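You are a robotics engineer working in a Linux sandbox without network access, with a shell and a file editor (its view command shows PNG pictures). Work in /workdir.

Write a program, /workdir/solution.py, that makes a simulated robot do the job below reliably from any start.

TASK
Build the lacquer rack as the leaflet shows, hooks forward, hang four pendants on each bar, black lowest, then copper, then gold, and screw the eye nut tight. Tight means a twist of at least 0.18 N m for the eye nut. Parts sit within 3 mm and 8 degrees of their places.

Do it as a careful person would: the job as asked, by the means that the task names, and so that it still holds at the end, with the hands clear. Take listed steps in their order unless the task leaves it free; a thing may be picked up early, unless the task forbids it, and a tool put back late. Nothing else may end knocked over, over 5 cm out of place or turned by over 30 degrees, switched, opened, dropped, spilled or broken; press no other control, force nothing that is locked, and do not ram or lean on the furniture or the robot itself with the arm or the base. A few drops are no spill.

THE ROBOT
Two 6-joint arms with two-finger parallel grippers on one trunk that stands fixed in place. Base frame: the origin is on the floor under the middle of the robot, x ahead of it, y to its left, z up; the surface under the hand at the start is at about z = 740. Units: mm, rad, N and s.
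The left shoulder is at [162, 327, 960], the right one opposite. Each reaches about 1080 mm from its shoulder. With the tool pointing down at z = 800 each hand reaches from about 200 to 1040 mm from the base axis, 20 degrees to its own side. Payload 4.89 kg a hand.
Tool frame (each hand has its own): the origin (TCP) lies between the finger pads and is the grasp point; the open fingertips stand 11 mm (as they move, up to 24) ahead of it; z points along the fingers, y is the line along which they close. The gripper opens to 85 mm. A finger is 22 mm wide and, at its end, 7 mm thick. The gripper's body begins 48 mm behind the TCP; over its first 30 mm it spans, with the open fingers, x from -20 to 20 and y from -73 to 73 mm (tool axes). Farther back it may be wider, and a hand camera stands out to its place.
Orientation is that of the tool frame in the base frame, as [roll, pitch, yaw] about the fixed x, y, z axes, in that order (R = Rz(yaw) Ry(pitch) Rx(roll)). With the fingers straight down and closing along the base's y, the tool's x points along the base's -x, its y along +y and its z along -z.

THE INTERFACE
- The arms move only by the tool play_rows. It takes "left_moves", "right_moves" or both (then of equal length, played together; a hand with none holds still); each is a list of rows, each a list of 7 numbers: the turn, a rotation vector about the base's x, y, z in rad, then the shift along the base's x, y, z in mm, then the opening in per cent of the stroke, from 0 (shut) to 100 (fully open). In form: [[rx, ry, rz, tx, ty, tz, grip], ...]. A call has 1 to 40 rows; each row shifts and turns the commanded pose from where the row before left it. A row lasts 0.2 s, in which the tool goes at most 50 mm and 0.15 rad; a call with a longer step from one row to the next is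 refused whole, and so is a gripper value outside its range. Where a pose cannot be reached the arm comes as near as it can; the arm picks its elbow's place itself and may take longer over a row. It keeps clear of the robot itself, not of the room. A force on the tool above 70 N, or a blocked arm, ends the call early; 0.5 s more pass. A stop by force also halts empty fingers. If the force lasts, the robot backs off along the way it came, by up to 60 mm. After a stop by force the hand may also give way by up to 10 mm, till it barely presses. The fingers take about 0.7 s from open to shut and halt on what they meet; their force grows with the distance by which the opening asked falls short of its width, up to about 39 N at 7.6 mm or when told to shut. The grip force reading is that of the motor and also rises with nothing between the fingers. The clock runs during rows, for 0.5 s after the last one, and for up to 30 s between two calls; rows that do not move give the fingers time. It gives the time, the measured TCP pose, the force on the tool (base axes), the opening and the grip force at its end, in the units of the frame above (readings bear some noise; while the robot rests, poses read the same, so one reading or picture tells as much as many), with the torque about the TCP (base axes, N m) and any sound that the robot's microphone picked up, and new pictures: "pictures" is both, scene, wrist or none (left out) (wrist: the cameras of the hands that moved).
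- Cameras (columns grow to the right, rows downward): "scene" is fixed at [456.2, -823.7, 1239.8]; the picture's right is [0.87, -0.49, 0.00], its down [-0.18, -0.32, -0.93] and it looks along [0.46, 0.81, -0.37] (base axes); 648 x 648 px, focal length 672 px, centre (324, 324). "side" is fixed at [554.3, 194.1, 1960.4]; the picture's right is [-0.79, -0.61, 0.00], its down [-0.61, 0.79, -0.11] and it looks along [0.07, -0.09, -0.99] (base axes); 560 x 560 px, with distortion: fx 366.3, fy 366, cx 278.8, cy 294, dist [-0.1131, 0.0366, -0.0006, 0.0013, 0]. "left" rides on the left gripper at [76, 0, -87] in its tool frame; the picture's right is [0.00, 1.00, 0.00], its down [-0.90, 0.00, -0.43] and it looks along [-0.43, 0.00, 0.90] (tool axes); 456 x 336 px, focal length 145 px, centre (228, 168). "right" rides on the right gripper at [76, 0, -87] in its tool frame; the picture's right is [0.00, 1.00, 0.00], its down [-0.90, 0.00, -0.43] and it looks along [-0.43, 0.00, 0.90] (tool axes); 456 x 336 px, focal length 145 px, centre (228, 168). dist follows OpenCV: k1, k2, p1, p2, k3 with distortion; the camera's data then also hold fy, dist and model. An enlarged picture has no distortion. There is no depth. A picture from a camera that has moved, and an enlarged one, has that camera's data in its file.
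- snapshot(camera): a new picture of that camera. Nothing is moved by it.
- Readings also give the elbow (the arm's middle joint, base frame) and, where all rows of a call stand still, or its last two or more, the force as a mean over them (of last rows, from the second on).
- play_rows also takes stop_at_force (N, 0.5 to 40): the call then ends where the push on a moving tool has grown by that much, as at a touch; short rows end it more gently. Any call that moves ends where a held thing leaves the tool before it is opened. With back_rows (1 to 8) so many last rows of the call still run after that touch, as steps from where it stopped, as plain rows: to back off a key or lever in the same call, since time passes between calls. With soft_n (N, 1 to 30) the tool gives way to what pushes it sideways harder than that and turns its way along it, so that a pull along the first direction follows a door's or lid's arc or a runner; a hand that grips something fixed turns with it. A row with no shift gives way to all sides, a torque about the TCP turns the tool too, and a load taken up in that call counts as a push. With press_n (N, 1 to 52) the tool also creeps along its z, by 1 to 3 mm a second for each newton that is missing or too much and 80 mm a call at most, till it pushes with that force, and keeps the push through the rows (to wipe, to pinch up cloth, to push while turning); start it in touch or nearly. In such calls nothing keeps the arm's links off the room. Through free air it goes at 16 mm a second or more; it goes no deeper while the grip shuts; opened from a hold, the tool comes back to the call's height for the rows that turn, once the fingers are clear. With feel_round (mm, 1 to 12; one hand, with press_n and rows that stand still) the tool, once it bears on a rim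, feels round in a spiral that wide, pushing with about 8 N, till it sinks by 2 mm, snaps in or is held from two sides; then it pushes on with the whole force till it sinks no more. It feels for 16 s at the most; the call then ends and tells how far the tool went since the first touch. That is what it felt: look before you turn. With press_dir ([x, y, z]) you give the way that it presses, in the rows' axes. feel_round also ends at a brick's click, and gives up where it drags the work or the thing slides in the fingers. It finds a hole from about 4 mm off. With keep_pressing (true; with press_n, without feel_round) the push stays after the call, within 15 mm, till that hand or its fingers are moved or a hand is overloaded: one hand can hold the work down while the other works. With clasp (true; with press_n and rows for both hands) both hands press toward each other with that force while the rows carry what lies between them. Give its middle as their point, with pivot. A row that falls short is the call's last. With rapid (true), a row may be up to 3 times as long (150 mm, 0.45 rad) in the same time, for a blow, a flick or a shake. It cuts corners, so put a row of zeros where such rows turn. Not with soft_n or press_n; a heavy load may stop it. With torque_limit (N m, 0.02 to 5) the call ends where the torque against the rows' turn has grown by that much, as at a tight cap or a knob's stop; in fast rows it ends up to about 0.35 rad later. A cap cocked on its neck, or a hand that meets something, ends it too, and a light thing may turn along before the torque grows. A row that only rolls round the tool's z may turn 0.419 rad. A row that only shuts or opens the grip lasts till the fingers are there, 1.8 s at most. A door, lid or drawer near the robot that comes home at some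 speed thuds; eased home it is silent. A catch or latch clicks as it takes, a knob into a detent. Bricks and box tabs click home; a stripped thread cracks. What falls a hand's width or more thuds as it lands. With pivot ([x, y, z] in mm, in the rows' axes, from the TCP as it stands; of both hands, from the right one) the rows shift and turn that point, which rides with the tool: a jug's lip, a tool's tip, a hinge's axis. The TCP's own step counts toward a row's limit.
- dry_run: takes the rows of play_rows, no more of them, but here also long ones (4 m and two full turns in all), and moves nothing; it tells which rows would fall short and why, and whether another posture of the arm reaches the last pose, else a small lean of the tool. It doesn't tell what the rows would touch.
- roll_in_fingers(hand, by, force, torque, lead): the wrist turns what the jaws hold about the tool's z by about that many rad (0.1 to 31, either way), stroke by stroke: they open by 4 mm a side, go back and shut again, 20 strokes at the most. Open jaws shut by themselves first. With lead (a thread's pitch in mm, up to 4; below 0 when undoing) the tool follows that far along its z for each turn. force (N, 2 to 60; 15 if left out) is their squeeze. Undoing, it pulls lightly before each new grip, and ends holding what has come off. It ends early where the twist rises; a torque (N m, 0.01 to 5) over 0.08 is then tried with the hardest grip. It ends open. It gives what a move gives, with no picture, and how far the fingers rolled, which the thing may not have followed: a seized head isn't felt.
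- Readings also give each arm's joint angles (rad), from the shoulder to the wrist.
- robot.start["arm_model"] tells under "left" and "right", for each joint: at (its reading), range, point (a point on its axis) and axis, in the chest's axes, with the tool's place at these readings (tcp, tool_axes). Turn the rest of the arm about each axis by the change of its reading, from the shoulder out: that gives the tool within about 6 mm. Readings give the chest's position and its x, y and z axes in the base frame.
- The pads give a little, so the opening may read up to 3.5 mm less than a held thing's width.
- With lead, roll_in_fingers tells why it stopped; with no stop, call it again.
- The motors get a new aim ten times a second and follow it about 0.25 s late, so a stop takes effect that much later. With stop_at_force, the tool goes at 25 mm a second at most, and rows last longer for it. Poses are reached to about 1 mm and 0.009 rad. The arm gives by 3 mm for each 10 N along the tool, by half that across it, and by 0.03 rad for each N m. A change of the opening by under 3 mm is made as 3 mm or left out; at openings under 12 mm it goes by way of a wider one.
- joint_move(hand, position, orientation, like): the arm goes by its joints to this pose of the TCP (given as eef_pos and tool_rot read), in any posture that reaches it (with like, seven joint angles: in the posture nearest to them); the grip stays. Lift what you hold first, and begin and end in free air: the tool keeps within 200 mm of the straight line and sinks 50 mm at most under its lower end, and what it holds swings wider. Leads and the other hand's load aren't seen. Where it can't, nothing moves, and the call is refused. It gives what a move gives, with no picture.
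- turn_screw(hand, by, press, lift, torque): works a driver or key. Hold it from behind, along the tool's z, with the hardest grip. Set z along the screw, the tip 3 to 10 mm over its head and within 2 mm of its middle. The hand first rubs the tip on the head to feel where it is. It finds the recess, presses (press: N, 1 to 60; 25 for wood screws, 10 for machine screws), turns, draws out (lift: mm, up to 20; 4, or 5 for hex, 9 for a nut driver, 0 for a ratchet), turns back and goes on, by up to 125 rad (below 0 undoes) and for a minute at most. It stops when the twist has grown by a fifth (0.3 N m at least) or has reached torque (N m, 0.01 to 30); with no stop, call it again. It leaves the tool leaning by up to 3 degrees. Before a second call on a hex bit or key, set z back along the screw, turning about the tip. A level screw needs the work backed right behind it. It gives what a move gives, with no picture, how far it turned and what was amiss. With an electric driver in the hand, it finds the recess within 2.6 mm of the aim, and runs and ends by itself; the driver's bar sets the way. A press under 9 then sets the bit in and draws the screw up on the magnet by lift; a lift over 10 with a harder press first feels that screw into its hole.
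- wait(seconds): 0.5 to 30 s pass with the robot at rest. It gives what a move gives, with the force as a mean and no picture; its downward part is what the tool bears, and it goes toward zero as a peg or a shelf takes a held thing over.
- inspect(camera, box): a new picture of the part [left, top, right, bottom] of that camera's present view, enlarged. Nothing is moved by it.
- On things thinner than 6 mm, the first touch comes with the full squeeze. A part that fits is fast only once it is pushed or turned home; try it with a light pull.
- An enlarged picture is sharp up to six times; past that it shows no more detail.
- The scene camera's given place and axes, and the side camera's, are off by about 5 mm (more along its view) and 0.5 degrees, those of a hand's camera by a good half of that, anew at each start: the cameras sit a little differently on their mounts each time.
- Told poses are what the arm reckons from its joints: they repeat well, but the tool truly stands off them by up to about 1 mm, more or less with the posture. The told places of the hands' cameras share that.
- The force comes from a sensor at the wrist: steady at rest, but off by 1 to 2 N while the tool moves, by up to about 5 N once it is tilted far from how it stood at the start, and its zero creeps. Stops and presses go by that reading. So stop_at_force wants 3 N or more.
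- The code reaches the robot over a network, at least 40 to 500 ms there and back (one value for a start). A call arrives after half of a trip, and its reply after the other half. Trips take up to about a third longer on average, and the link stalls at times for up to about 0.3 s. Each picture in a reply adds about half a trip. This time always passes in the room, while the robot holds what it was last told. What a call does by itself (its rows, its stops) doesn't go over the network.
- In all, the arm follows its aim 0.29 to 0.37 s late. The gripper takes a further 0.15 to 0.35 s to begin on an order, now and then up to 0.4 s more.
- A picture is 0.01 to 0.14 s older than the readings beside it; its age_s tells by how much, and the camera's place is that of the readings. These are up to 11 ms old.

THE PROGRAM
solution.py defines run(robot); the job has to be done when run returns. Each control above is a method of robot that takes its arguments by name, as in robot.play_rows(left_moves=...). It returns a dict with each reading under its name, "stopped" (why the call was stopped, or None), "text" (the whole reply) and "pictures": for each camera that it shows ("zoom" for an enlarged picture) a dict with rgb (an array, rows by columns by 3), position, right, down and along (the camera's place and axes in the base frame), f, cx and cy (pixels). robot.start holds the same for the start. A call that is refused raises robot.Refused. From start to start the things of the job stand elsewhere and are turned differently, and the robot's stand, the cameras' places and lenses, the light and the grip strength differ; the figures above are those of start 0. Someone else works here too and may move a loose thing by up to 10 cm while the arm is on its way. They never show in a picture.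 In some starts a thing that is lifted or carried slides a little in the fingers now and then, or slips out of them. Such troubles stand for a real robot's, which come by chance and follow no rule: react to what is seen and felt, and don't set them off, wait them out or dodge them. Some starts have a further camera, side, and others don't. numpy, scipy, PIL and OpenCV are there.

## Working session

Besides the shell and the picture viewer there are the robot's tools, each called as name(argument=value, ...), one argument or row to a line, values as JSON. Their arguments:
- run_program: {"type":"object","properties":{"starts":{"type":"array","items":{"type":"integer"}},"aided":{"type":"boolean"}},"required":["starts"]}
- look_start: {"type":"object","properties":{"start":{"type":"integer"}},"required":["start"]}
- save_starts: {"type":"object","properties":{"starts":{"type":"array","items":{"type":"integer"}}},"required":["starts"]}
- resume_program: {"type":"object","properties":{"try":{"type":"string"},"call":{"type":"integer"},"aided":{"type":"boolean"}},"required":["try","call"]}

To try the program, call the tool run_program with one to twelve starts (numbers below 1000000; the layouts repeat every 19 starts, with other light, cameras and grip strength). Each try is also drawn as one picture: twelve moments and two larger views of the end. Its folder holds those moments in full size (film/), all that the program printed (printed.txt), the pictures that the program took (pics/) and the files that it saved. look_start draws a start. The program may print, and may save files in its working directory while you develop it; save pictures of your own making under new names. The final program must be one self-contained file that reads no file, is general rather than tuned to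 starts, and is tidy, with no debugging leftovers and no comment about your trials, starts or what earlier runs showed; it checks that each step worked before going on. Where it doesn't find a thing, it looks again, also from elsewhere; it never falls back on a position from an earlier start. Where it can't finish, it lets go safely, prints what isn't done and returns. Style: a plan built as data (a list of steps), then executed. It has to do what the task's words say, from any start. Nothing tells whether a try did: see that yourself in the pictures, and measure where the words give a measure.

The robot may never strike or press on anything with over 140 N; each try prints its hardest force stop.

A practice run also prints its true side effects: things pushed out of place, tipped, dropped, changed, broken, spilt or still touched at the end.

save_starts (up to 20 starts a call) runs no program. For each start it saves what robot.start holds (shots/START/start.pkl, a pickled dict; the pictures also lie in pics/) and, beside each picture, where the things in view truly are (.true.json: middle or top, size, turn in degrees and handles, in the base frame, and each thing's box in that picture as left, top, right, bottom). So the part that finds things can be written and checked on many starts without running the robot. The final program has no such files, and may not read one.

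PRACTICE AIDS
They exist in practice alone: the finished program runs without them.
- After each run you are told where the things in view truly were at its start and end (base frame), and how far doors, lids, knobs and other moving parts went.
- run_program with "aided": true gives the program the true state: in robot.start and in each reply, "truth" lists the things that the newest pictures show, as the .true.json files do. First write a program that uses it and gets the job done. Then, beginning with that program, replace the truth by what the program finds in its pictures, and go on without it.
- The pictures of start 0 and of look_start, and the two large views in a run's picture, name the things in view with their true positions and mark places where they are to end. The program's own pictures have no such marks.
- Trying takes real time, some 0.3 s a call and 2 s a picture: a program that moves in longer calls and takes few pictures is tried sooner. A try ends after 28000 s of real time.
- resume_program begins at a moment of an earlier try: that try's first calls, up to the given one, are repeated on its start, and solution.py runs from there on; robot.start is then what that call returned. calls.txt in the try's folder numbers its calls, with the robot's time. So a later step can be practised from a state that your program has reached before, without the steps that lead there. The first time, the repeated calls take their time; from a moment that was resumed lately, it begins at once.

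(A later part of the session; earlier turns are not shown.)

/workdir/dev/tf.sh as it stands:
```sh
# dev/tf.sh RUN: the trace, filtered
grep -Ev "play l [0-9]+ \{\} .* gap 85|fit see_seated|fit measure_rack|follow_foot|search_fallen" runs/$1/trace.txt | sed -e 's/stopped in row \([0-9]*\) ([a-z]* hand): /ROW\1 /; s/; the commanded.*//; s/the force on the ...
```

run_program(
  starts=[19,40,41,42,44,45,46,47,50,33,70,39],
)

```text
start 19: the program ran to its end; ended at 947 s after 373 calls; force stops 0; side effects: none; picture: runs/027_start19/film.png
truly, at the start (base frame, mm): rack foot middle [852.0, -2.0, 859.0], turned -95.0 degrees; spacer sleeve middle [750.0, 42.0, 767.0], turned -110.0 degrees; hook bar middle [634.0, 40.0, 748.0], turned -61.0 degrees; black fan pendant middle [755.0, 185.0, 770.0], turned -90.0 degrees; black fan pendant middle [791.0, -225.0, 770.0], turned -90.0 degrees; black fan pendant middle [863.0, 185.0, 770.0], turned -90.0 degrees; black fan pendant middle [899.0, -225.0, 770.0], turned -90.0 degrees; spacer sleeve middle [928.0, 324.0, 767.0], turned -149.0 degrees; hook bar middle [962.0, -11.0, 748.0], turned -90.0 degrees; copper fan pendant middle [755.0, -225.0, 770.0], turned -90.0 degrees; copper fan pendant middle [827.0, 185.0, 770.0], turned -90.0 degrees; copper fan pendant middle [863.0, -225.0, 770.0], turned -90.0 degrees; copper fan pendant middle [935.0, 185.0, 770.0], turned -90.0 degrees; spacer sleeve middle [645.0, -109.0, 767.0], turned -8.0 degrees; hook bar middle [1024.0, -20.0, 748.0], turned -90.0 degrees; gold fan pendant middle [791.0, 185.0, 770.0], turned -90.0 degrees
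truly, at the end (base frame, mm): rack foot middle [595.0, -19.0, 859.0], turned -96.0 degrees; spacer sleeve middle [620.0, -23.0, 853.0], turned -113.0 degrees; hook bar middle [609.0, -21.0, 888.0], turned -96.0 degrees; black fan pendant middle [605.0, 17.0, 800.0], turned -96.0 degrees; black fan pendant middle [597.0, -58.0, 800.0], turned -96.0 degrees; black fan pendant middle [612.0, 92.0, 800.0], turned -96.0 degrees; black fan pendant middle [590.0, -133.0, 800.0], turned -96.0 degrees; spacer sleeve middle [620.0, -22.0, 923.0], turned 101.0 degrees; hook bar middle [609.0, -21.0, 958.0], turned -96.0 degrees; copper fan pendant middle [597.0, -58.0, 870.0], turned -96.0 degrees; copper fan pendant middle [605.0, 17.0, 870.0], turned -96.0 degrees; copper fan pendant middle [589.0, -133.0, 870.0], turned -96.0 degrees; copper fan pendant middle [613.0, 92.0, 870.0], turned -96.0 degrees; spacer sleeve middle [620.0, -23.0, 783.0], turned 73.0 degrees; hook bar middle [609.0, -21.0, 818.0], turned -96.0 degrees; gold fan pendant middle [605.0, 17.0, 939.0], turned -96.0 degrees
The rack is built.
[373 calls, wall 1771 s, cpu 93 s, 277 MB]

start 40: the program ran to its end; ended at 1818 s after 719 calls; force stops 0; side effects: none; picture: runs/027_start40/film.png
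truly, at the start (base frame, mm): rack foot middle [683.0, -138.0, 859.0], turned -60.0 degrees; spacer sleeve middle [896.0, 228.0, 767.0], turned -107.0 degrees; hook bar middle [523.0, 64.0, 748.0], turned -78.0 degrees; black fan pendant middle [605.0, 85.0, 770.0], turned -90.0 degrees; black fan pendant middle [641.0, -325.0, 770.0], turned -90.0 degrees; black fan pendant middle [713.0, 85.0, 770.0], turned -90.0 degrees; black fan pendant middle [749.0, -325.0, 770.0], turned -90.0 degrees; spacer sleeve middle [726.0, -5.0, 767.0], turned -18.0 degrees; hook bar middle [812.0, -135.0, 748.0], turned -89.0 degrees; copper fan pendant middle [605.0, -325.0, 770.0], turned -90.0 degrees; copper fan pendant middle [677.0, 85.0, 770.0], turned -90.0 degrees; copper fan pendant middle [713.0, -325.0, 770.0], turned -90.0 degrees; copper fan pendant middle [785.0, 85.0, 770.0], turned -90.0 degrees; spacer sleeve middle [529.0, -198.0, 767.0], turned -45.0 degrees; hook bar middle [874.0, -120.0, 748.0], turned -90.0 degrees; gold fan pendant middle [641.0, 85.0, 770.0], turned -90.0 degrees
truly, at the end (base frame, mm): rack foot middle [483.0, -137.0, 859.0], turned -58.0 degrees; spacer sleeve middle [504.0, -123.0, 923.0], turned 135.0 degrees; hook bar middle [494.0, -129.0, 888.0], turned -58.0 degrees; black fan pendant middle [469.0, -102.0, 800.0], turned -59.0 degrees; black fan pendant middle [508.0, -166.0, 800.0], turned -59.0 degrees; black fan pendant middle [430.0, -38.0, 800.0], turned -59.0 degrees; black fan pendant middle [547.0, -230.0, 800.0], turned -59.0 degrees; spacer sleeve middle [504.0, -123.0, 853.0], turned -160.0 degrees; hook bar middle [666.0, -127.0, 762.0], turned -74.0 degrees; copper fan pendant middle [508.0, -166.0, 870.0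], turned -58.0 degrees; copper fan pendant middle [468.0, -102.0, 870.0], turned -58.0 degrees; copper fan pendant middle [548.0, -229.0, 870.0], turned -58.0 degrees; copper fan pendant middle [428.0, -38.0, 870.0], turned -58.0 degrees; spacer sleeve middle [503.0, -124.0, 783.0], turned -14.0 degrees; hook bar middle [495.0, -129.0, 818.0], turned -59.0 degrees; gold fan pendant middle [641.0, 85.0, 770.0], turned -90.0 degrees
lay the far parts within reach: stopped in row 7 (right hand): the held thing left the tool; the commanded pose is now the measured one
lay the far parts within reach: stopped in row 5 (right hand): the held thing left the tool; the commanded pose is now the measured one
bar 2: stopped in row 9 (left hand): the held thing left the tool; the commanded pose is now the measured one
bar 3: no grip on the bar is free
bar 3: no grip on the bar is free
bar 3: no grip on the bar is free
bar 3: no grip on the bar is free
bar 3: no grip on the bar is free
bar 3: no grip on the bar is free
bar 3: no grip on the bar is free
ABORT too many troubles: no grip on the bar is free
[719 calls, wall 2398 s, cpu 357 s, 309 MB]

start 41: the program ran to its end; ended at 1049 s after 357 calls; force stops 0; side effects: none; picture: runs/027_start41/film.png
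truly, at the start (base frame, mm): rack foot middle [766.0, -77.0, 859.0], turned 74.0 degrees; spacer sleeve middle [948.0, 92.0, 767.0], turned 44.0 degrees; hook bar middle [594.0, -20.0, 748.0], turned 100.0 degrees; black fan pendant middle [705.0, 85.0, 770.0], turned -90.0 degrees; black fan pendant middle [741.0, -325.0, 770.0], turned -90.0 degrees; black fan pendant middle [813.0, 85.0, 770.0], turned -90.0 degrees; black fan pendant middle [849.0, -325.0, 770.0], turned -90.0 degrees; spacer sleeve middle [853.0, 163.0, 767.0], turned 177.0 degrees; hook bar middle [900.0, -150.0, 748.0], turned -93.0 degrees; copper fan pendant middle [705.0, -325.0, 770.0], turned -90.0 degrees; copper fan pendant middle [777.0, 85.0, 770.0], turned -90.0 degrees; copper fan pendant middle [813.0, -325.0, 770.0], turned -90.0 degrees; copper fan pendant middle [885.0, 85.0, 770.0], turned -90.0 degrees; spacer sleeve middle [825.0, -198.0, 767.0], turned 90.0 degrees; hook bar middle [974.0, -120.0, 748.0], turned -90.0 degrees; gold fan pendant middle [741.0, 85.0, 770.0], turned -90.0 degrees
truly, at the end (base frame, mm): rack foot middle [562.0, -104.0, 859.0], turned 68.0 degrees; spacer sleeve middle [539.0, -94.0, 923.0], turned -66.0 degrees; hook bar middle [549.0, -99.0, 888.0], turned 68.0 degrees; black fan pendant middle [570.0, -66.0, 800.0], turned -112.0 degrees; black fan pendant middle [543.0, -136.0, 800.0], turned 68.0 degrees; black fan pendant middle [598.0, 4.0, 800.0], turned 68.0 degrees; black fan pendant middle [515.0, -206.0, 800.0], turned 68.0 degrees; spacer sleeve middle [539.0, -94.0, 853.0], turned 66.0 degrees; hook bar middle [549.0, -98.0, 958.0], turned 68.0 degrees; copper fan pendant middle [542.0, -136.0, 870.0], turned 68.0 degrees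; copper fan pendant middle [571.0, -67.0, 870.0], turned 68.0 degrees; copper fan pendant middle [514.0, -206.0, 870.0], turned 68.0 degrees; copper fan pendant middle [599.0, 3.0, 870.0], turned 68.0 degrees; spacer sleeve middle [539.0, -95.0, 783.0], turned 158.0 degrees; hook bar middle [549.0, -99.0, 818.0], turned 68.0 degrees; gold fan pendant middle [571.0, -66.0, 939.0], turned -112.0 degrees
slide the foot within reach: stopped in row 35 (right hand): the held thing left the tool; the commanded pose is now the measured one
The rack is built.
[357 calls, wall 1871 s, cpu 104 s, 300 MB]

start 42: the program ran to its end; ended at 1055 s after 380 calls; force stops 0; side effects: none; picture: runs/027_start42/film.png
truly, at the start (base frame, mm): rack foot middle [784.0, 26.0, 859.0], turned -95.0 degrees; spacer sleeve middle [800.0, 311.0, 767.0], turned 162.0 degrees; hook bar middle [587.0, 8.0, 748.0], turned -137.0 degrees; black fan pendant middle [705.0, 235.0, 770.0], turned -90.0 degrees; black fan pendant middle [741.0, -175.0, 770.0], turned -90.0 degrees; black fan pendant middle [813.0, 235.0, 770.0], turned -90.0 degrees; black fan pendant middle [849.0, -175.0, 770.0], turned -90.0 degrees; spacer sleeve middle [677.0, 313.0, 767.0], turned -154.0 degrees; hook bar middle [891.0, 46.0, 748.0], turned 94.0 degrees; copper fan pendant middle [705.0, -175.0, 770.0], turned -90.0 degrees; copper fan pendant middle [777.0, 235.0, 770.0], turned -90.0 degrees; copper fan pendant middle [813.0, -175.0, 770.0], turned -90.0 degrees; copper fan pendant middle [885.0, 235.0, 770.0], turned -90.0 degrees; spacer sleeve middle [838.0, -233.0, 767.0], turned -2.0 degrees; hook bar middle [967.0, 43.0, 748.0], turned -89.0 degrees; gold fan pendant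 middle [741.0, 235.0, 770.0], turned -90.0 degrees
truly, at the end (base frame, mm): rack foot middle [545.0, 28.0, 859.0], turned -94.0 degrees; spacer sleeve middle [570.0, 27.0, 853.0], turned -157.0 degrees; hook bar middle [559.0, 27.0, 888.0], turned -94.0 degrees; black fan pendant middle [554.0, 64.0, 800.0], turned -94.0 degrees; black fan pendant middle [548.0, -10.0, 800.0], turned -94.0 degrees; black fan pendant middle [559.0, 140.0, 800.0], turned -94.0 degrees; black fan pendant middle [543.0, -85.0, 800.0], turned 86.0 degrees; spacer sleeve middle [571.0, 27.0, 783.0], turned 111.0 degrees; hook bar middle [559.0, 27.0, 958.0], turned -94.0 degrees; copper fan pendant middle [548.0, -10.0, 870.0], turned -94.0 degrees; copper fan pendant middle [554.0, 64.0, 870.0], turned -94.0 degrees; copper fan pendant middle [543.0, -85.0, 870.0], turned -94.0 degrees; copper fan pendant middle [559.0, 140.0, 870.0], turned -94.0 degrees; spacer sleeve middle [570.0, 27.0, 923.0], turned 144.0 degrees; hook bar middle [559.0, 27.0, 818.0], turned -94.0 degrees; gold fan pendant middle [554.0, 65.0, 939.0], turned -94.0 degrees
bar 1: the bar isn't where it was
The rack is built.
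[380 calls, wall 1952 s, cpu 121 s, 296 MB]

start 44: the program ran to its end; ended at 1127 s after 398 calls; force stops 0; side effects: none; picture: runs/027_start44/film.png
truly, at the start (base frame, mm): rack foot middle [786.0, 146.0, 859.0], turned 66.0 degrees; spacer sleeve middle [828.0, 429.0, 767.0], turned -118.0 degrees; hook bar middle [621.0, 96.0, 748.0], turned -100.0 degrees; black fan pendant middle [705.0, 285.0, 770.0], turned -90.0 degrees; black fan pendant middle [741.0, -125.0, 770.0], turned -90.0 degrees; black fan pendant middle [813.0, 285.0, 770.0], turned -90.0 degrees; black fan pendant middle [849.0, -125.0, 770.0], turned -90.0 degrees; spacer sleeve middle [661.0, 347.0, 767.0], turned 22.0 degrees; hook bar middle [911.0, 76.0, 748.0], turned -88.0 degrees; copper fan pendant middle [705.0, -125.0, 770.0], turned -90.0 degrees; copper fan pendant middle [777.0, 285.0, 770.0], turned -90.0 degrees; copper fan pendant middle [813.0, -125.0, 770.0], turned -90.0 degrees; copper fan pendant middle [885.0, 285.0, 770.0], turned -90.0 degrees; spacer sleeve middle [1020.0, -185.0, 767.0], turned 138.0 degrees; hook bar middle [974.0, 80.0, 748.0], turned -90.0 degrees; gold fan pendant middle [741.0, 285.0, 770.0], turned -90.0 degrees
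truly, at the end (base frame, mm): rack foot middle [555.0, 70.0, 859.0], turned 66.0 degrees; spacer sleeve middle [532.0, 79.0, 853.0], turned -77.0 degrees; hook bar middle [543.0, 75.0, 818.0], turned 66.0 degrees; black fan pendant middle [505.0, -31.0, 800.0], turned -114.0 degrees; black fan pendant middle [535.0, 37.0, 800.0], turned 66.0 degrees; black fan pendant middle [595.0, 176.0, 800.0], turned -114.0 degrees; black fan pendant middle [565.0, 107.0, 800.0], turned 66.0 degrees; spacer sleeve middle [533.0, 79.0, 783.0], turned 58.0 degrees; hook bar middle [543.0, 75.0, 958.0], turned 66.0 degrees; copper fan pendant middle [535.0, 38.0, 870.0], turned 67.0 degrees; copper fan pendant middle [506.0, -31.0, 870.0], turned -113.0 degrees; copper fan pendant middle [565.0, 107.0, 870.0], turned 67.0 degrees; copper fan pendant middle [595.0, 176.0, 870.0], turned -113.0 degrees; spacer sleeve middle [532.0, 80.0, 923.0], turned -156.0 degrees; hook bar middle [543.0, 75.0, 888.0], turned 67.0 degrees; gold fan pendant middle [565.0, 107.0, 939.0], turned -114.0 degrees
lay the far parts within reach: stopped in row 7 (right hand): the held thing left the tool; the commanded pose is now the measured one
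The rack is built.
[398 calls, wall 2054 s, cpu 140 s, 300 MB]

start 45: the program ran to its end; ended at 1200 s after 427 calls; force stops 0; side effects: none; picture: runs/027_start45/film.png
truly, at the start (base frame, mm): rack foot middle [660.0, -83.0, 859.0], turned -89.0 degrees; spacer sleeve middle [563.0, 48.0, 767.0], turned -118.0 degrees; hook bar middle [491.0, -136.0, 748.0], turned 91.0 degrees; black fan pendant middle [555.0, 135.0, 770.0], turned -90.0 degrees; black fan pendant middle [591.0, -275.0, 770.0], turned -90.0 degrees; black fan pendant middle [663.0, 135.0, 770.0], turned -90.0 degrees; black fan pendant middle [699.0, -275.0, 770.0], turned -90.0 degrees; spacer sleeve middle [649.0, 63.0, 767.0], turned 55.0 degrees; hook bar middle [761.0, -70.0, 748.0], turned -90.0 degrees; copper fan pendant middle [555.0, -275.0, 770.0], turned -90.0 degrees; copper fan pendant middle [627.0, 135.0, 770.0], turned -90.0 degrees; copper fan pendant middle [663.0, -275.0, 770.0], turned -90.0 degrees; copper fan pendant middle [735.0, 135.0, 770.0], turned -90.0 degrees; spacer sleeve middle [673.0, -211.0, 767.0], turned -41.0 degrees; hook bar middle [824.0, -70.0, 748.0], turned -90.0 degrees; gold fan pendant middle [591.0, 135.0, 770.0], turned -90.0 degrees
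truly, at the end (base frame, mm): rack foot middle [478.0, -70.0, 859.0], turned -88.0 degrees; spacer sleeve middle [504.0, -70.0, 923.0], turned -73.0 degrees; hook bar middle [492.0, -70.0, 818.0], turned -87.0 degrees; black fan pendant middle [483.0, -32.0, 800.0], turned -87.0 degrees; black fan pendant middle [486.0, -107.0, 800.0], turned -87.0 degrees; black fan pendant middle [479.0, 42.0, 800.0], turned -87.0 degrees; black fan pendant middle [489.0, -182.0, 800.0], turned -87.0 degrees; spacer sleeve middle [503.0, -70.0, 783.0], turned -46.0 degrees; hook bar middle [492.0, -69.0, 888.0], turned -88.0 degrees; copper fan pendant middle [485.0, -108.0, 870.0], turned -88.0 degrees; copper fan pendant middle [483.0, -32.0, 870.0], turned -88.0 degrees; copper fan pendant middle [487.0, -183.0, 870.0], turned -88.0 degrees; copper fan pendant middle [481.0, 43.0, 870.0], turned -88.0 degrees; spacer sleeve middle [504.0, -68.0, 853.0], turned -24.0 degrees; hook bar middle [492.0, -70.0, 958.0], turned -88.0 degrees; gold fan pendant middle [483.0, -33.0, 939.0], turned -88.0 degrees
bar 3: stopped in row 7 (left hand): the held thing left the tool; the commanded pose is now the measured one
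The rack is built.
[427 calls, wall 2086 s, cpu 162 s, 293 MB]

start 46: the program ran to its end; ended at 1512 s after 562 calls; force stops 0; side effects: none; picture: runs/027_start46/film.png
truly, at the start (base frame, mm): rack foot middle [622.0, -49.0, 859.0], turned -73.0 degrees; spacer sleeve middle [819.0, 199.0, 767.0], turned -90.0 degrees; hook bar middle [417.0, 0.0, 748.0], turned -87.0 degrees; black fan pendant middle [555.0, 185.0, 770.0], turned -90.0 degrees; black fan pendant middle [591.0, -225.0, 770.0], turned -90.0 degrees; black fan pendant middle [663.0, 185.0, 770.0], turned -90.0 degrees; black fan pendant middle [699.0, -225.0, 770.0], turned -90.0 degrees; spacer sleeve middle [676.0, 90.0, 767.0], turned -113.0 degrees; hook bar middle [783.0, -4.0, 748.0], turned -93.0 degrees; copper fan pendant middle [555.0, -225.0, 770.0], turned -90.0 degrees; copper fan pendant middle [627.0, 185.0, 770.0], turned -90.0 degrees; copper fan pendant middle [663.0, -225.0, 770.0], turned -90.0 degrees; copper fan pendant middle [735.0, 185.0, 770.0], turned -90.0 degrees; spacer sleeve middle [808.0, -268.0, 767.0], turned -150.0 degrees; hook bar middle [709.0, 311.0, 748.0], turned -163.0 degrees; gold fan pendant middle [591.0, 185.0, 770.0], turned -90.0 degrees
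truly, at the end (base frame, mm): rack foot middle [475.0, -26.0, 859.0], turned -72.0 degrees; spacer sleeve middle [499.0, -18.0, 853.0], turned -102.0 degrees; hook bar middle [488.0, -22.0, 818.0], turned -73.0 degrees; black fan pendant middle [470.0, 12.0, 800.0], turned -73.0 degrees; black fan pendant middle [492.0, -60.0, 800.0], turned -73.0 degrees; black fan pendant middle [448.0, 84.0, 800.0], turned -73.0 degrees; black fan pendant middle [514.0, -132.0, 800.0], turned -73.0 degrees; spacer sleeve middle [499.0, -19.0, 783.0], turned 174.0 degrees; hook bar middle [488.0, -22.0, 888.0], turned -73.0 degrees; copper fan pendant middle [492.0, -61.0, 870.0], turned -73.0 degrees; copper fan pendant middle [469.0, 11.0, 870.0], turned -73.0 degrees; copper fan pendant middle [514.0, -131.0, 870.0], turned -73.0 degrees; copper fan pendant middle [447.0, 83.0, 870.0], turned -73.0 degrees; spacer sleeve middle [499.0, -19.0, 923.0], turned 138.0 degrees; hook bar middle [488.0, -22.0, 958.0], turned -72.0 degrees; gold fan pendant middle [470.0, 11.0, 939.0], turned -72.0 degrees
clear the foot's way: stopped in row 7 (left hand): the held thing left the tool; the commanded pose is now the measured one
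lay the far parts within reach: stopped in row 5 (right hand): the held thing left the tool; the commanded pose is now the measured one
copper pendant 4: stopped in row 6 (right hand): the held thing left the tool; the commanded pose is now the measured one
eye nut: stopped in row 10 (left hand): the held thing left the tool; the commanded pose is now the measured one
The rack is built.
[562 calls, wall 2481 s, cpu 248 s, 301 MB]

start 47: the program ran to its end; ended at 1076 s after 343 calls; force stops 0; side effects: none; picture: runs/027_start47/film.png
truly, at the start (base frame, mm): rack foot middle [724.0, -50.0, 859.0], turned 161.0 degrees; spacer sleeve middle [843.0, 207.0, 767.0], turned 28.0 degrees; hook bar middle [508.0, -57.0, 748.0], turned -104.0 degrees; black fan pendant middle [655.0, 135.0, 770.0], turned -90.0 degrees; black fan pendant middle [691.0, -275.0, 770.0], turned -90.0 degrees; black fan pendant middle [763.0, 135.0, 770.0], turned -90.0 degrees; black fan pendant middle [799.0, -275.0, 770.0], turned -90.0 degrees; spacer sleeve middle [624.0, 209.0, 767.0], turned 173.0 degrees; hook bar middle [861.0, -70.0, 748.0], turned -90.0 degrees; copper fan pendant middle [655.0, -275.0, 770.0], turned -90.0 degrees; copper fan pendant middle [727.0, 135.0, 770.0], turned -90.0 degrees; copper fan pendant middle [763.0, -275.0, 770.0], turned -90.0 degrees; copper fan pendant middle [835.0, 135.0, 770.0], turned -90.0 degrees; spacer sleeve middle [952.0, -326.0, 767.0], turned 153.0 degrees; hook bar middle [924.0, -70.0, 748.0], turned -90.0 degrees; gold fan pendant middle [691.0, 135.0, 770.0], turned -90.0 degrees
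truly, at the end (base frame, mm): rack foot middle [486.0, -48.0, 859.0], turned 160.0 degrees; spacer sleeve middle [478.0, -72.0, 853.0], turned -67.0 degrees; hook bar middle [482.0, -61.0, 818.0], turned 160.0 degrees; black fan pendant middle [520.0, -67.0, 800.0], turned 160.0 degrees; black fan pendant middle [591.0, -92.0, 800.0], turned 160.0 degrees; black fan pendant middle [449.0, -42.0, 800.0], turned 160.0 degrees; black fan pendant middle [378.0, -16.0, 800.0], turned 160.0 degrees; spacer sleeve middle [478.0, -72.0, 783.0], turned 154.0 degrees; hook bar middle [482.0, -62.0, 958.0], turned 160.0 degrees; copper fan pendant middle [520.0, -67.0, 870.0], turned 160.0 degrees; copper fan pendant middle [449.0, -41.0, 870.0], turned 160.0 degrees; copper fan pendant middle [591.0, -93.0, 870.0], turned 160.0 degrees; copper fan pendant middle [380.0, -15.0, 870.0], turned 160.0 degrees; spacer sleeve middle [478.0, -72.0, 923.0], turned 163.0 degrees; hook bar middle [482.0, -62.0, 888.0], turned 160.0 degrees; gold fan pendant middle [520.0, -67.0, 939.0], turned 160.0 degrees
The rack is built.
[343 calls, wall 1910 s, cpu 108 s, 273 MB]

start 50: the program ran to its end; ended at 1013 s after 347 calls; force stops 0; side effects: none; picture: runs/027_start50/film.png
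truly, at the start (base frame, mm): rack foot middle [724.0, 60.0, 859.0], turned 75.0 degrees; spacer sleeve middle [979.0, 285.0, 767.0], turned 135.0 degrees; hook bar middle [551.0, 4.0, 748.0], turned 84.0 degrees; black fan pendant middle [655.0, 235.0, 770.0], turned -90.0 degrees; black fan pendant middle [691.0, -175.0, 770.0], turned -90.0 degrees; black fan pendant middle [763.0, 235.0, 770.0], turned -90.0 degrees; black fan pendant middle [799.0, -175.0, 770.0], turned -90.0 degrees; spacer sleeve middle [911.0, 205.0, 767.0], turned 69.0 degrees; hook bar middle [849.0, 3.0, 748.0], turned -86.0 degrees; copper fan pendant middle [655.0, -175.0, 770.0], turned -90.0 degrees; copper fan pendant middle [727.0, 235.0, 770.0], turned -90.0 degrees; copper fan pendant middle [763.0, -175.0, 770.0], turned -90.0 degrees; copper fan pendant middle [835.0, 235.0, 770.0], turned -90.0 degrees; spacer sleeve middle [713.0, -234.0, 767.0], turned -177.0 degrees; hook bar middle [922.0, 31.0, 748.0], turned -90.0 degrees; gold fan pendant middle [691.0, 235.0, 770.0], turned -90.0 degrees
truly, at the end (base frame, mm): rack foot middle [512.0, 38.0, 859.0], turned 75.0 degrees; spacer sleeve middle [488.0, 44.0, 923.0], turned -165.0 degrees; hook bar middle [499.0, 42.0, 888.0], turned 75.0 degrees; black fan pendant middle [516.0, 76.0, 800.0], turned 75.0 degrees; black fan pendant middle [497.0, 4.0, 800.0], turned 75.0 degrees; black fan pendant middle [536.0, 149.0, 800.0], turned -105.0 degrees; black fan pendant middle [478.0, -69.0, 800.0], turned 75.0 degrees; spacer sleeve middle [488.0, 45.0, 783.0], turned -51.0 degrees; hook bar middle [499.0, 42.0, 958.0], turned 75.0 degrees; copper fan pendant middle [497.0, 3.0, 870.0], turned 75.0 degrees; copper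 fan pendant middle [477.0, -69.0, 870.0], turned -105.0 degrees; copper fan pendant middle [516.0, 77.0, 870.0], turned 75.0 degrees; copper fan pendant middle [536.0, 149.0, 869.0], turned -105.0 degrees; spacer sleeve middle [488.0, 44.0, 853.0], turned 2.0 degrees; hook bar middle [499.0, 42.0, 818.0], turned 75.0 degrees; gold fan pendant middle [516.0, 76.0, 939.0], turned -105.0 degrees
The rack is built.
[347 calls, wall 1875 s, cpu 111 s, 273 MB]

start 33: the program ran to its end; ended at 1002 s after 383 calls; force stops 0; side effects: none; picture: runs/027_start33/film.png
truly, at the start (base frame, mm): rack foot middle [835.0, 36.0, 859.0], turned -74.0 degrees; spacer sleeve middle [947.0, 365.0, 767.0], turned -69.0 degrees; hook bar middle [701.0, 13.0, 748.0], turned -98.0 degrees; black fan pendant middle [755.0, 185.0, 770.0], turned -90.0 degrees; black fan pendant middle [791.0, -225.0, 770.0], turned -90.0 degrees; black fan pendant middle [863.0, 185.0, 770.0], turned -90.0 degrees; black fan pendant middle [899.0, -225.0, 770.0], turned -90.0 degrees; spacer sleeve middle [848.0, 253.0, 767.0], turned -75.0 degrees; hook bar middle [954.0, -35.0, 748.0], turned -89.0 degrees; copper fan pendant middle [755.0, -225.0, 770.0], turned -90.0 degrees; copper fan pendant middle [827.0, 185.0, 770.0], turned -90.0 degrees; copper fan pendant middle [863.0, -225.0, 770.0], turned -90.0 degrees; copper fan pendant middle [935.0, 185.0, 770.0], turned -90.0 degrees; spacer sleeve middle [794.0, -130.0, 767.0], turned 76.0 degrees; hook bar middle [1024.0, -20.0, 748.0], turned -90.0 degrees; gold fan pendant middle [791.0, 185.0, 770.0], turned -90.0 degrees
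truly, at the end (base frame, mm): rack foot middle [596.0, -29.0, 859.0], turned -74.0 degrees; spacer sleeve middle [620.0, -22.0, 923.0], turned 142.0 degrees; hook bar middle [609.0, -25.0, 958.0], turned -74.0 degrees; black fan pendant middle [591.0, 8.0, 800.0], turned -74.0 degrees; black fan pendant middle [612.0, -64.0, 800.0], turned -74.0 degrees; black fan pendant middle [570.0, 80.0, 800.0], turned -74.0 degrees; black fan pendant middle [633.0, -136.0, 800.0], turned -74.0 degrees; spacer sleeve middle [620.0, -22.0, 853.0], turned 150.0 degrees; hook bar middle [609.0, -26.0, 818.0], turned -74.0 degrees; copper fan pendant middle [612.0, -64.0, 870.0], turned -74.0 degrees; copper fan pendant middle [591.0, 8.0, 870.0], turned -74.0 degrees; copper fan pendant middle [632.0, -136.0, 869.0], turned -74.0 degrees; copper fan pendant middle [571.0, 81.0, 870.0], turned -74.0 degrees; spacer sleeve middle [619.0, -22.0, 783.0], turned -179.0 degrees; hook bar middle [609.0, -25.0, 888.0], turned -74.0 degrees; gold fan pendant middle [591.0, 8.0, 940.0], turned -74.0 degrees
clear the foot's way: stopped in row 6 (left hand): the held thing left the tool; the commanded pose is now the measured one
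The rack is built.
[383 calls, wall 1848 s, cpu 108 s, 283 MB]

start 70: the program ran to its end; ended at 1164 s after 412 calls; force stops 0; side effects: none; picture: runs/027_start70/film.png
truly, at the start (base frame, mm): rack foot middle [774.0, -104.0, 859.0], turned -87.0 degrees; spacer sleeve middle [612.0, 49.0, 767.0], turned -153.0 degrees; hook bar middle [560.0, -189.0, 748.0], turned -61.0 degrees; black fan pendant middle [705.0, 85.0, 770.0], turned -90.0 degrees; black fan pendant middle [741.0, -325.0, 770.0], turned -90.0 degrees; black fan pendant middle [813.0, 85.0, 770.0], turned -90.0 degrees; black fan pendant middle [849.0, -325.0, 770.0], turned -90.0 degrees; spacer sleeve middle [733.0, 185.0, 767.0], turned -139.0 degrees; hook bar middle [884.0, -140.0, 748.0], turned -95.0 degrees; copper fan pendant middle [705.0, -325.0, 770.0], turned -90.0 degrees; copper fan pendant middle [777.0, 85.0, 770.0], turned -90.0 degrees; copper fan pendant middle [813.0, -325.0, 770.0], turned -90.0 degrees; copper fan pendant middle [885.0, 85.0, 770.0], turned -90.0 degrees; spacer sleeve middle [810.0, -243.0, 767.0], turned -20.0 degrees; hook bar middle [965.0, -135.0, 748.0], turned -89.0 degrees; gold fan pendant middle [741.0, 85.0, 770.0], turned -90.0 degrees
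truly, at the end (base frame, mm): rack foot middle [547.0, -123.0, 859.0], turned -88.0 degrees; spacer sleeve middle [573.0, -123.0, 783.0], turned 118.0 degrees; hook bar middle [561.0, -122.0, 888.0], turned -88.0 degrees; black fan pendant middle [552.0, -86.0, 800.0], turned -88.0 degrees; black fan pendant middle [555.0, -161.0, 800.0], turned -88.0 degrees; black fan pendant middle [549.0, -11.0, 800.0], turned -88.0 degrees; black fan pendant middle [558.0, -236.0, 800.0], turned -88.0 degrees; spacer sleeve middle [572.0, -122.0, 923.0], turned 135.0 degrees; hook bar middle [561.0, -122.0, 818.0], turned -88.0 degrees; copper fan pendant middle [554.0, -161.0, 870.0], turned -88.0 degrees; copper fan pendant middle [552.0, -86.0, 870.0], turned -88.0 degrees; copper fan pendant middle [556.0, -235.0, 870.0], turned -88.0 degrees; copper fan pendant middle [550.0, -11.0, 870.0], turned -88.0 degrees; spacer sleeve middle [572.0, -121.0, 853.0], turned -124.0 degrees; hook bar middle [561.0, -122.0, 958.0], turned -88.0 degrees; gold fan pendant middle [552.0, -85.0, 939.0], turned -88.0 degrees
bar 3: the fingers missed the bar
The rack is built.
[412 calls, wall 2034 s, cpu 129 s, 295 MB]

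start 39: the program ran to its end; ended at 1050 s after 365 calls; force stops 0; side effects: none; picture: runs/027_start39/film.png
truly, at the start (base frame, mm): rack foot middle [802.0, -78.0, 859.0], turned -87.0 degrees; spacer sleeve middle [664.0, 66.0, 767.0], turned 180.0 degrees; hook bar middle [633.0, -156.0, 748.0], turned -99.0 degrees; black fan pendant middle [705.0, 85.0, 770.0], turned -90.0 degrees; black fan pendant middle [741.0, -325.0, 770.0], turned -90.0 degrees; black fan pendant middle [813.0, 85.0, 770.0], turned -90.0 degrees; black fan pendant middle [849.0, -325.0, 770.0], turned -90.0 degrees; spacer sleeve middle [685.0, 169.0, 767.0], turned 82.0 degrees; hook bar middle [903.0, -150.0, 748.0], turned -89.0 degrees; copper fan pendant middle [705.0, -325.0, 770.0], turned -90.0 degrees; copper fan pendant middle [777.0, 85.0, 770.0], turned -90.0 degrees; copper fan pendant middle [813.0, -325.0, 770.0], turned -90.0 degrees; copper fan pendant middle [885.0, 85.0, 770.0], turned -90.0 degrees; spacer sleeve middle [1002.0, -386.0, 767.0], turned -94.0 degrees; hook bar middle [974.0, -120.0, 748.0], turned -90.0 degrees; gold fan pendant middle [741.0, 85.0, 770.0], turned -90.0 degrees
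truly, at the end (base frame, mm): rack foot middle [544.0, -124.0, 859.0], turned -87.0 degrees; spacer sleeve middle [568.0, -124.0, 783.0], turned 93.0 degrees; hook bar middle [557.0, -123.0, 888.0], turned -87.0 degrees; black fan pendant middle [547.0, -86.0, 800.0], turned -87.0 degrees; black fan pendant middle [552.0, -161.0, 800.0], turned -87.0 degrees; black fan pendant middle [543.0, -11.0, 800.0], turned -87.0 degrees; black fan pendant middle [556.0, -236.0, 800.0], turned -87.0 degrees; spacer sleeve middle [569.0, -123.0, 853.0], turned -6.0 degrees; hook bar middle [558.0, -123.0, 958.0], turned -87.0 degrees; copper fan pendant middle [551.0, -161.0, 870.0], turned -87.0 degrees; copper fan pendant middle [548.0, -86.0, 870.0], turned -87.0 degrees; copper fan pendant middle [555.0, -236.0, 870.0], turned -87.0 degrees; copper fan pendant middle [544.0, -11.0, 869.0], turned -87.0 degrees; spacer sleeve middle [569.0, -122.0, 923.0], turned 164.0 degrees; hook bar middle [557.0, -123.0, 818.0], turned -87.0 degrees; gold fan pendant middle [548.0, -86.0, 939.0], turned -87.0 degrees
The rack is built.
[365 calls, wall 1921 s, cpu 121 s, 344 MB]
```

```bash
cd /workdir; bash dev/tf.sh 027_start40 | grep -E "PICK bar|TROUBLE|EXAMINE|  ->|review|suspects" | cut -c1-200 | head -40; ls runs/027_start40 | head -30 | tr '\n' ' '; cat dev/ov.py
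```

```text
[35 72s] PICK bar (533,67,740) left w22 lean0>0 s12 -> (500,180,740) up (0.00,0.00,1.00)
[63 140s] PICK bar (886,-119,740) right w5 lean35>-0 s7 -> (650,-90,740) up (0.00,0.00,1.00)
[79 181s] TROUBLE ROW7 the held thing left the tool
[112 235s] review [('nut', 'gold')]
[112 235s] suspects nut(816,-381,754)up(-0.95,-0.03,-0.32) nut(911,432,754)up(-0.95,0.00,-0.32) nut(799,-380,754)up(-0.95,0.00,-0.32) nut(681,-100,754)up(-0.95,0.00,-0.32) nut(716,-128,754)up(-0.95,0.
[112 235s] EXAMINE nut(816,-381,754)up(-0.95,-0.03,-0.32)
[119 267s]   -> nut(816,-377,754)up(-0.95,-0.00,-0.32)
[119 267s] PICK bar (649,-89,740) left w22 lean0>0 s11 -> (680,-120,740) up (0.00,0.00,1.00)
[140 342s] EXAMINE nut(525,-426,754)up(-0.95,0.00,-0.32)
[146 358s]   -> nut(515,-427,754)up(0.95,0.00,-0.32)
[151 387s] TROUBLE ROW5 the held thing left the tool
[184 442s] review [('nut', 'gold')]
[184 442s] suspects nut(516,-427,754)up(-0.93,-0.20,-0.32) nut(509,-432,754)up(-0.95,0.00,-0.32) nut(691,-150,754)up(-0.95,0.00,-0.32) nut(519,192,754)up(-0.95,0.00,-0.32) nut(581,202,754)up(-0.95,0.0
[184 442s] EXAMINE nut(516,-427,754)up(-0.93,-0.20,-0.32)
[191 473s]   -> nut(516,-427,754)up(0.95,0.00,-0.32)
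[200 521s] EXAMINE nut(501,-418,754)up(-0.22,0.00,0.97)
[206 540s]   -> nut(500,-421,749)up(-0.00,0.00,1.00)
[228 618s] PICK bar (681,-121,740) right w22 lean40>119 s14 -> (504,-126,810) up (0.00,0.00,1.00)
[302 806s] PICK bar (825,-135,740) left w22 lean40>-89 s11 -> (504,-126,880) up (0.00,0.00,1.00)
[308 825s] TROUBLE ROW9 the held thing left the tool
[346 889s] review [('bar', 'green')]
[346 889s] suspects bar(668,-126,751)up(1.00,0.00,0.00) bar(668,-132,749)up(0.00,0.00,1.00) bar(692,-215,749)up(0.00,0.00,1.00) bar(655,-85,749)up(0.00,0.00,1.00) bar(640,-35,749)up(0.00,0.00,1.00) ba
[346 889s] EXAMINE bar(668,-126,751)up(1.00,0.00,0.00)
[352 915s]   -> bar(668,-126,751)up(1.00,-0.00,0.00)
[352 915s] PICK bar (500,180,740) right w22 lean40>12 s10 -> (504,-123,880) up (0.00,0.00,1.00)
[425 1098s] TROUBLE no grip on the bar is free
[461 1160s] review [('bar', 'green')]
[461 1160s] suspects bar(669,-125,751)up(1.00,0.00,0.00) bar(920,435,749)up(0.00,0.00,1.00) bar(670,-142,749)up(0.00,0.00,1.00) bar(698,-228,749)up(0.00,0.00,1.00) bar(640,-35,749)up(0.00,0.00,1.00) b
[461 1160s] EXAMINE bar(669,-125,751)up(1.00,0.00,0.00)
[467 1186s]   -> bar(668,-126,751)up(1.00,-0.00,0.00)
[467 1186s] TROUBLE no grip on the bar is free
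[503 1262s] review [('bar', 'green')]
[503 1262s] suspects bar(668,-126,751)up(1.00,0.00,0.00) bar(668,-132,749)up(0.00,0.00,1.00) bar(695,-222,749)up(0.00,0.00,1.00) bar(655,-85,749)up(0.00,0.00,1.00) bar(640,-35,749)up(0.00,0.00,1.00) b
[503 1262s] EXAMINE bar(668,-126,751)up(1.00,0.00,0.00)
[509 1287s]   -> bar(668,-126,751)up(1.00,-0.00,0.00)
[509 1287s] TROUBLE no grip on the bar is free
[545 1362s] review [('bar', 'green')]
[545 1362s] suspects bar(668,-125,751)up(1.00,0.00,0.00) bar(668,-135,749)up(0.00,0.00,1.00) bar(690,-208,749)up(0.00,0.00,1.00) bar(642,-42,749)up(0.00,0.00,1.00) bar(520,-78,749)up(0.00,0.00,1.00) b
[545 1362s] EXAMINE bar(668,-125,751)up(1.00,0.00,0.00)
[551 1386s]   -> bar(668,-126,751)up(1.00,-0.00,0.00)
calls.txt film film.png identify119.pkl identify146.pkl identify191.pkl identify206.pkl identify352.pkl identify467.pkl identify509.pkl identify551.pkl identify593.pkl identify635.pkl identify677.pkl identify719.pkl pics printed.txt rec.pkl solution.py suspects112.pkl suspects184.pkl suspects346.pkl suspects461.pkl suspects503.pkl suspects545.pkl suspects587.pkl suspects629.pkl suspects671.pkl suspects713.pkl trace.txt """ov(run, call, [(kind, pose)...]) -> picture of a look with outlines"""
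exec(open('/workdir/dev/common.py').read())
@functools.lru_cache(None)
def runinfo(run):
    P=recs.pics(run); M={}; Q={}
    for p in P:
        if p['cam'] in HANDS and p['zoom'] and abs(p['f']-290)<8 and p['state'][p['cam']+'_finger_gap']>80 and Q.get(p['cam'],0)<.75:
            m,q=calibrate_mount(p)
            if q>Q.get(p['cam'],0): M[p['cam']],Q[p['cam']]=m,q
    V={}
    for p in P:
        if p['cam'] in HANDS and p['zoom']:
            h=p['cam']; T=tpose(p['state'],h); v=View(p,T@M[h],T,p['state'][h+'_finger_gap']); v.name=h; v.raw=p['rgb']; v.truth=p['state'].get('truth'); V[p['call']]=v
    S=[v for c,v in V.items() if c<25 and 225<v.focal<240]
    for h in HANDS:
        b=bench_colour([v for v in S if v.name==h])
        for v in V.values():
            if v.name==h: v.bench=b
    return V
def callview(run,n):
    """n as in trace.txt (refused calls aren't counted there)"""
    return runinfo(run)[n]
def lying_nut(x,y,yaw): return Pose((x,y,756.5),turn(Z,yaw+180)@turn(Y,108.6))
def show(ims,cols,size=None,names=None): montage(ims,'/workdir/dev/v/m1.png',cols,size,names)
def grey(m): return np.repeat((m*255).astype('u1')[...,None],3,2)
def dumped(run,name,n):
    """the world and arguments as they were at identify/suspects call n"""
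    T,L,b,d,c,e,a=pickle.load(open(f'/workdir/runs/{run}/{name}{n}.pkl','rb')); w=World()
    U=lambda m: np.unpackbits(m)[:BENCH[...,0].size].reshape(BENCH.shape[:2])>0
    mk=lambda t: Thing(t[0],t[1],Pose(*t[2]),t[3] and Pose(*t[3]),t[4])
    w.things,w.lost,w.bench,w.decoys,w.clutter,w.elbow_room=list(map(mk,T)),list(map(mk,L)),U(b),{k:U(m) for k,m in d.items()},c.astype(float),e.astype(float)
    return w,[mk(x) if isinstance(x,tuple) else x for x in a]
def last_views(run,n,k):
    V=runinfo(run); return [V[c] for c in sorted(V) if c<=n][-k:]
def tell(t): return f"{t.name} {t.middle.round(1)} up{t.pose.R[2].round(2)}"
```

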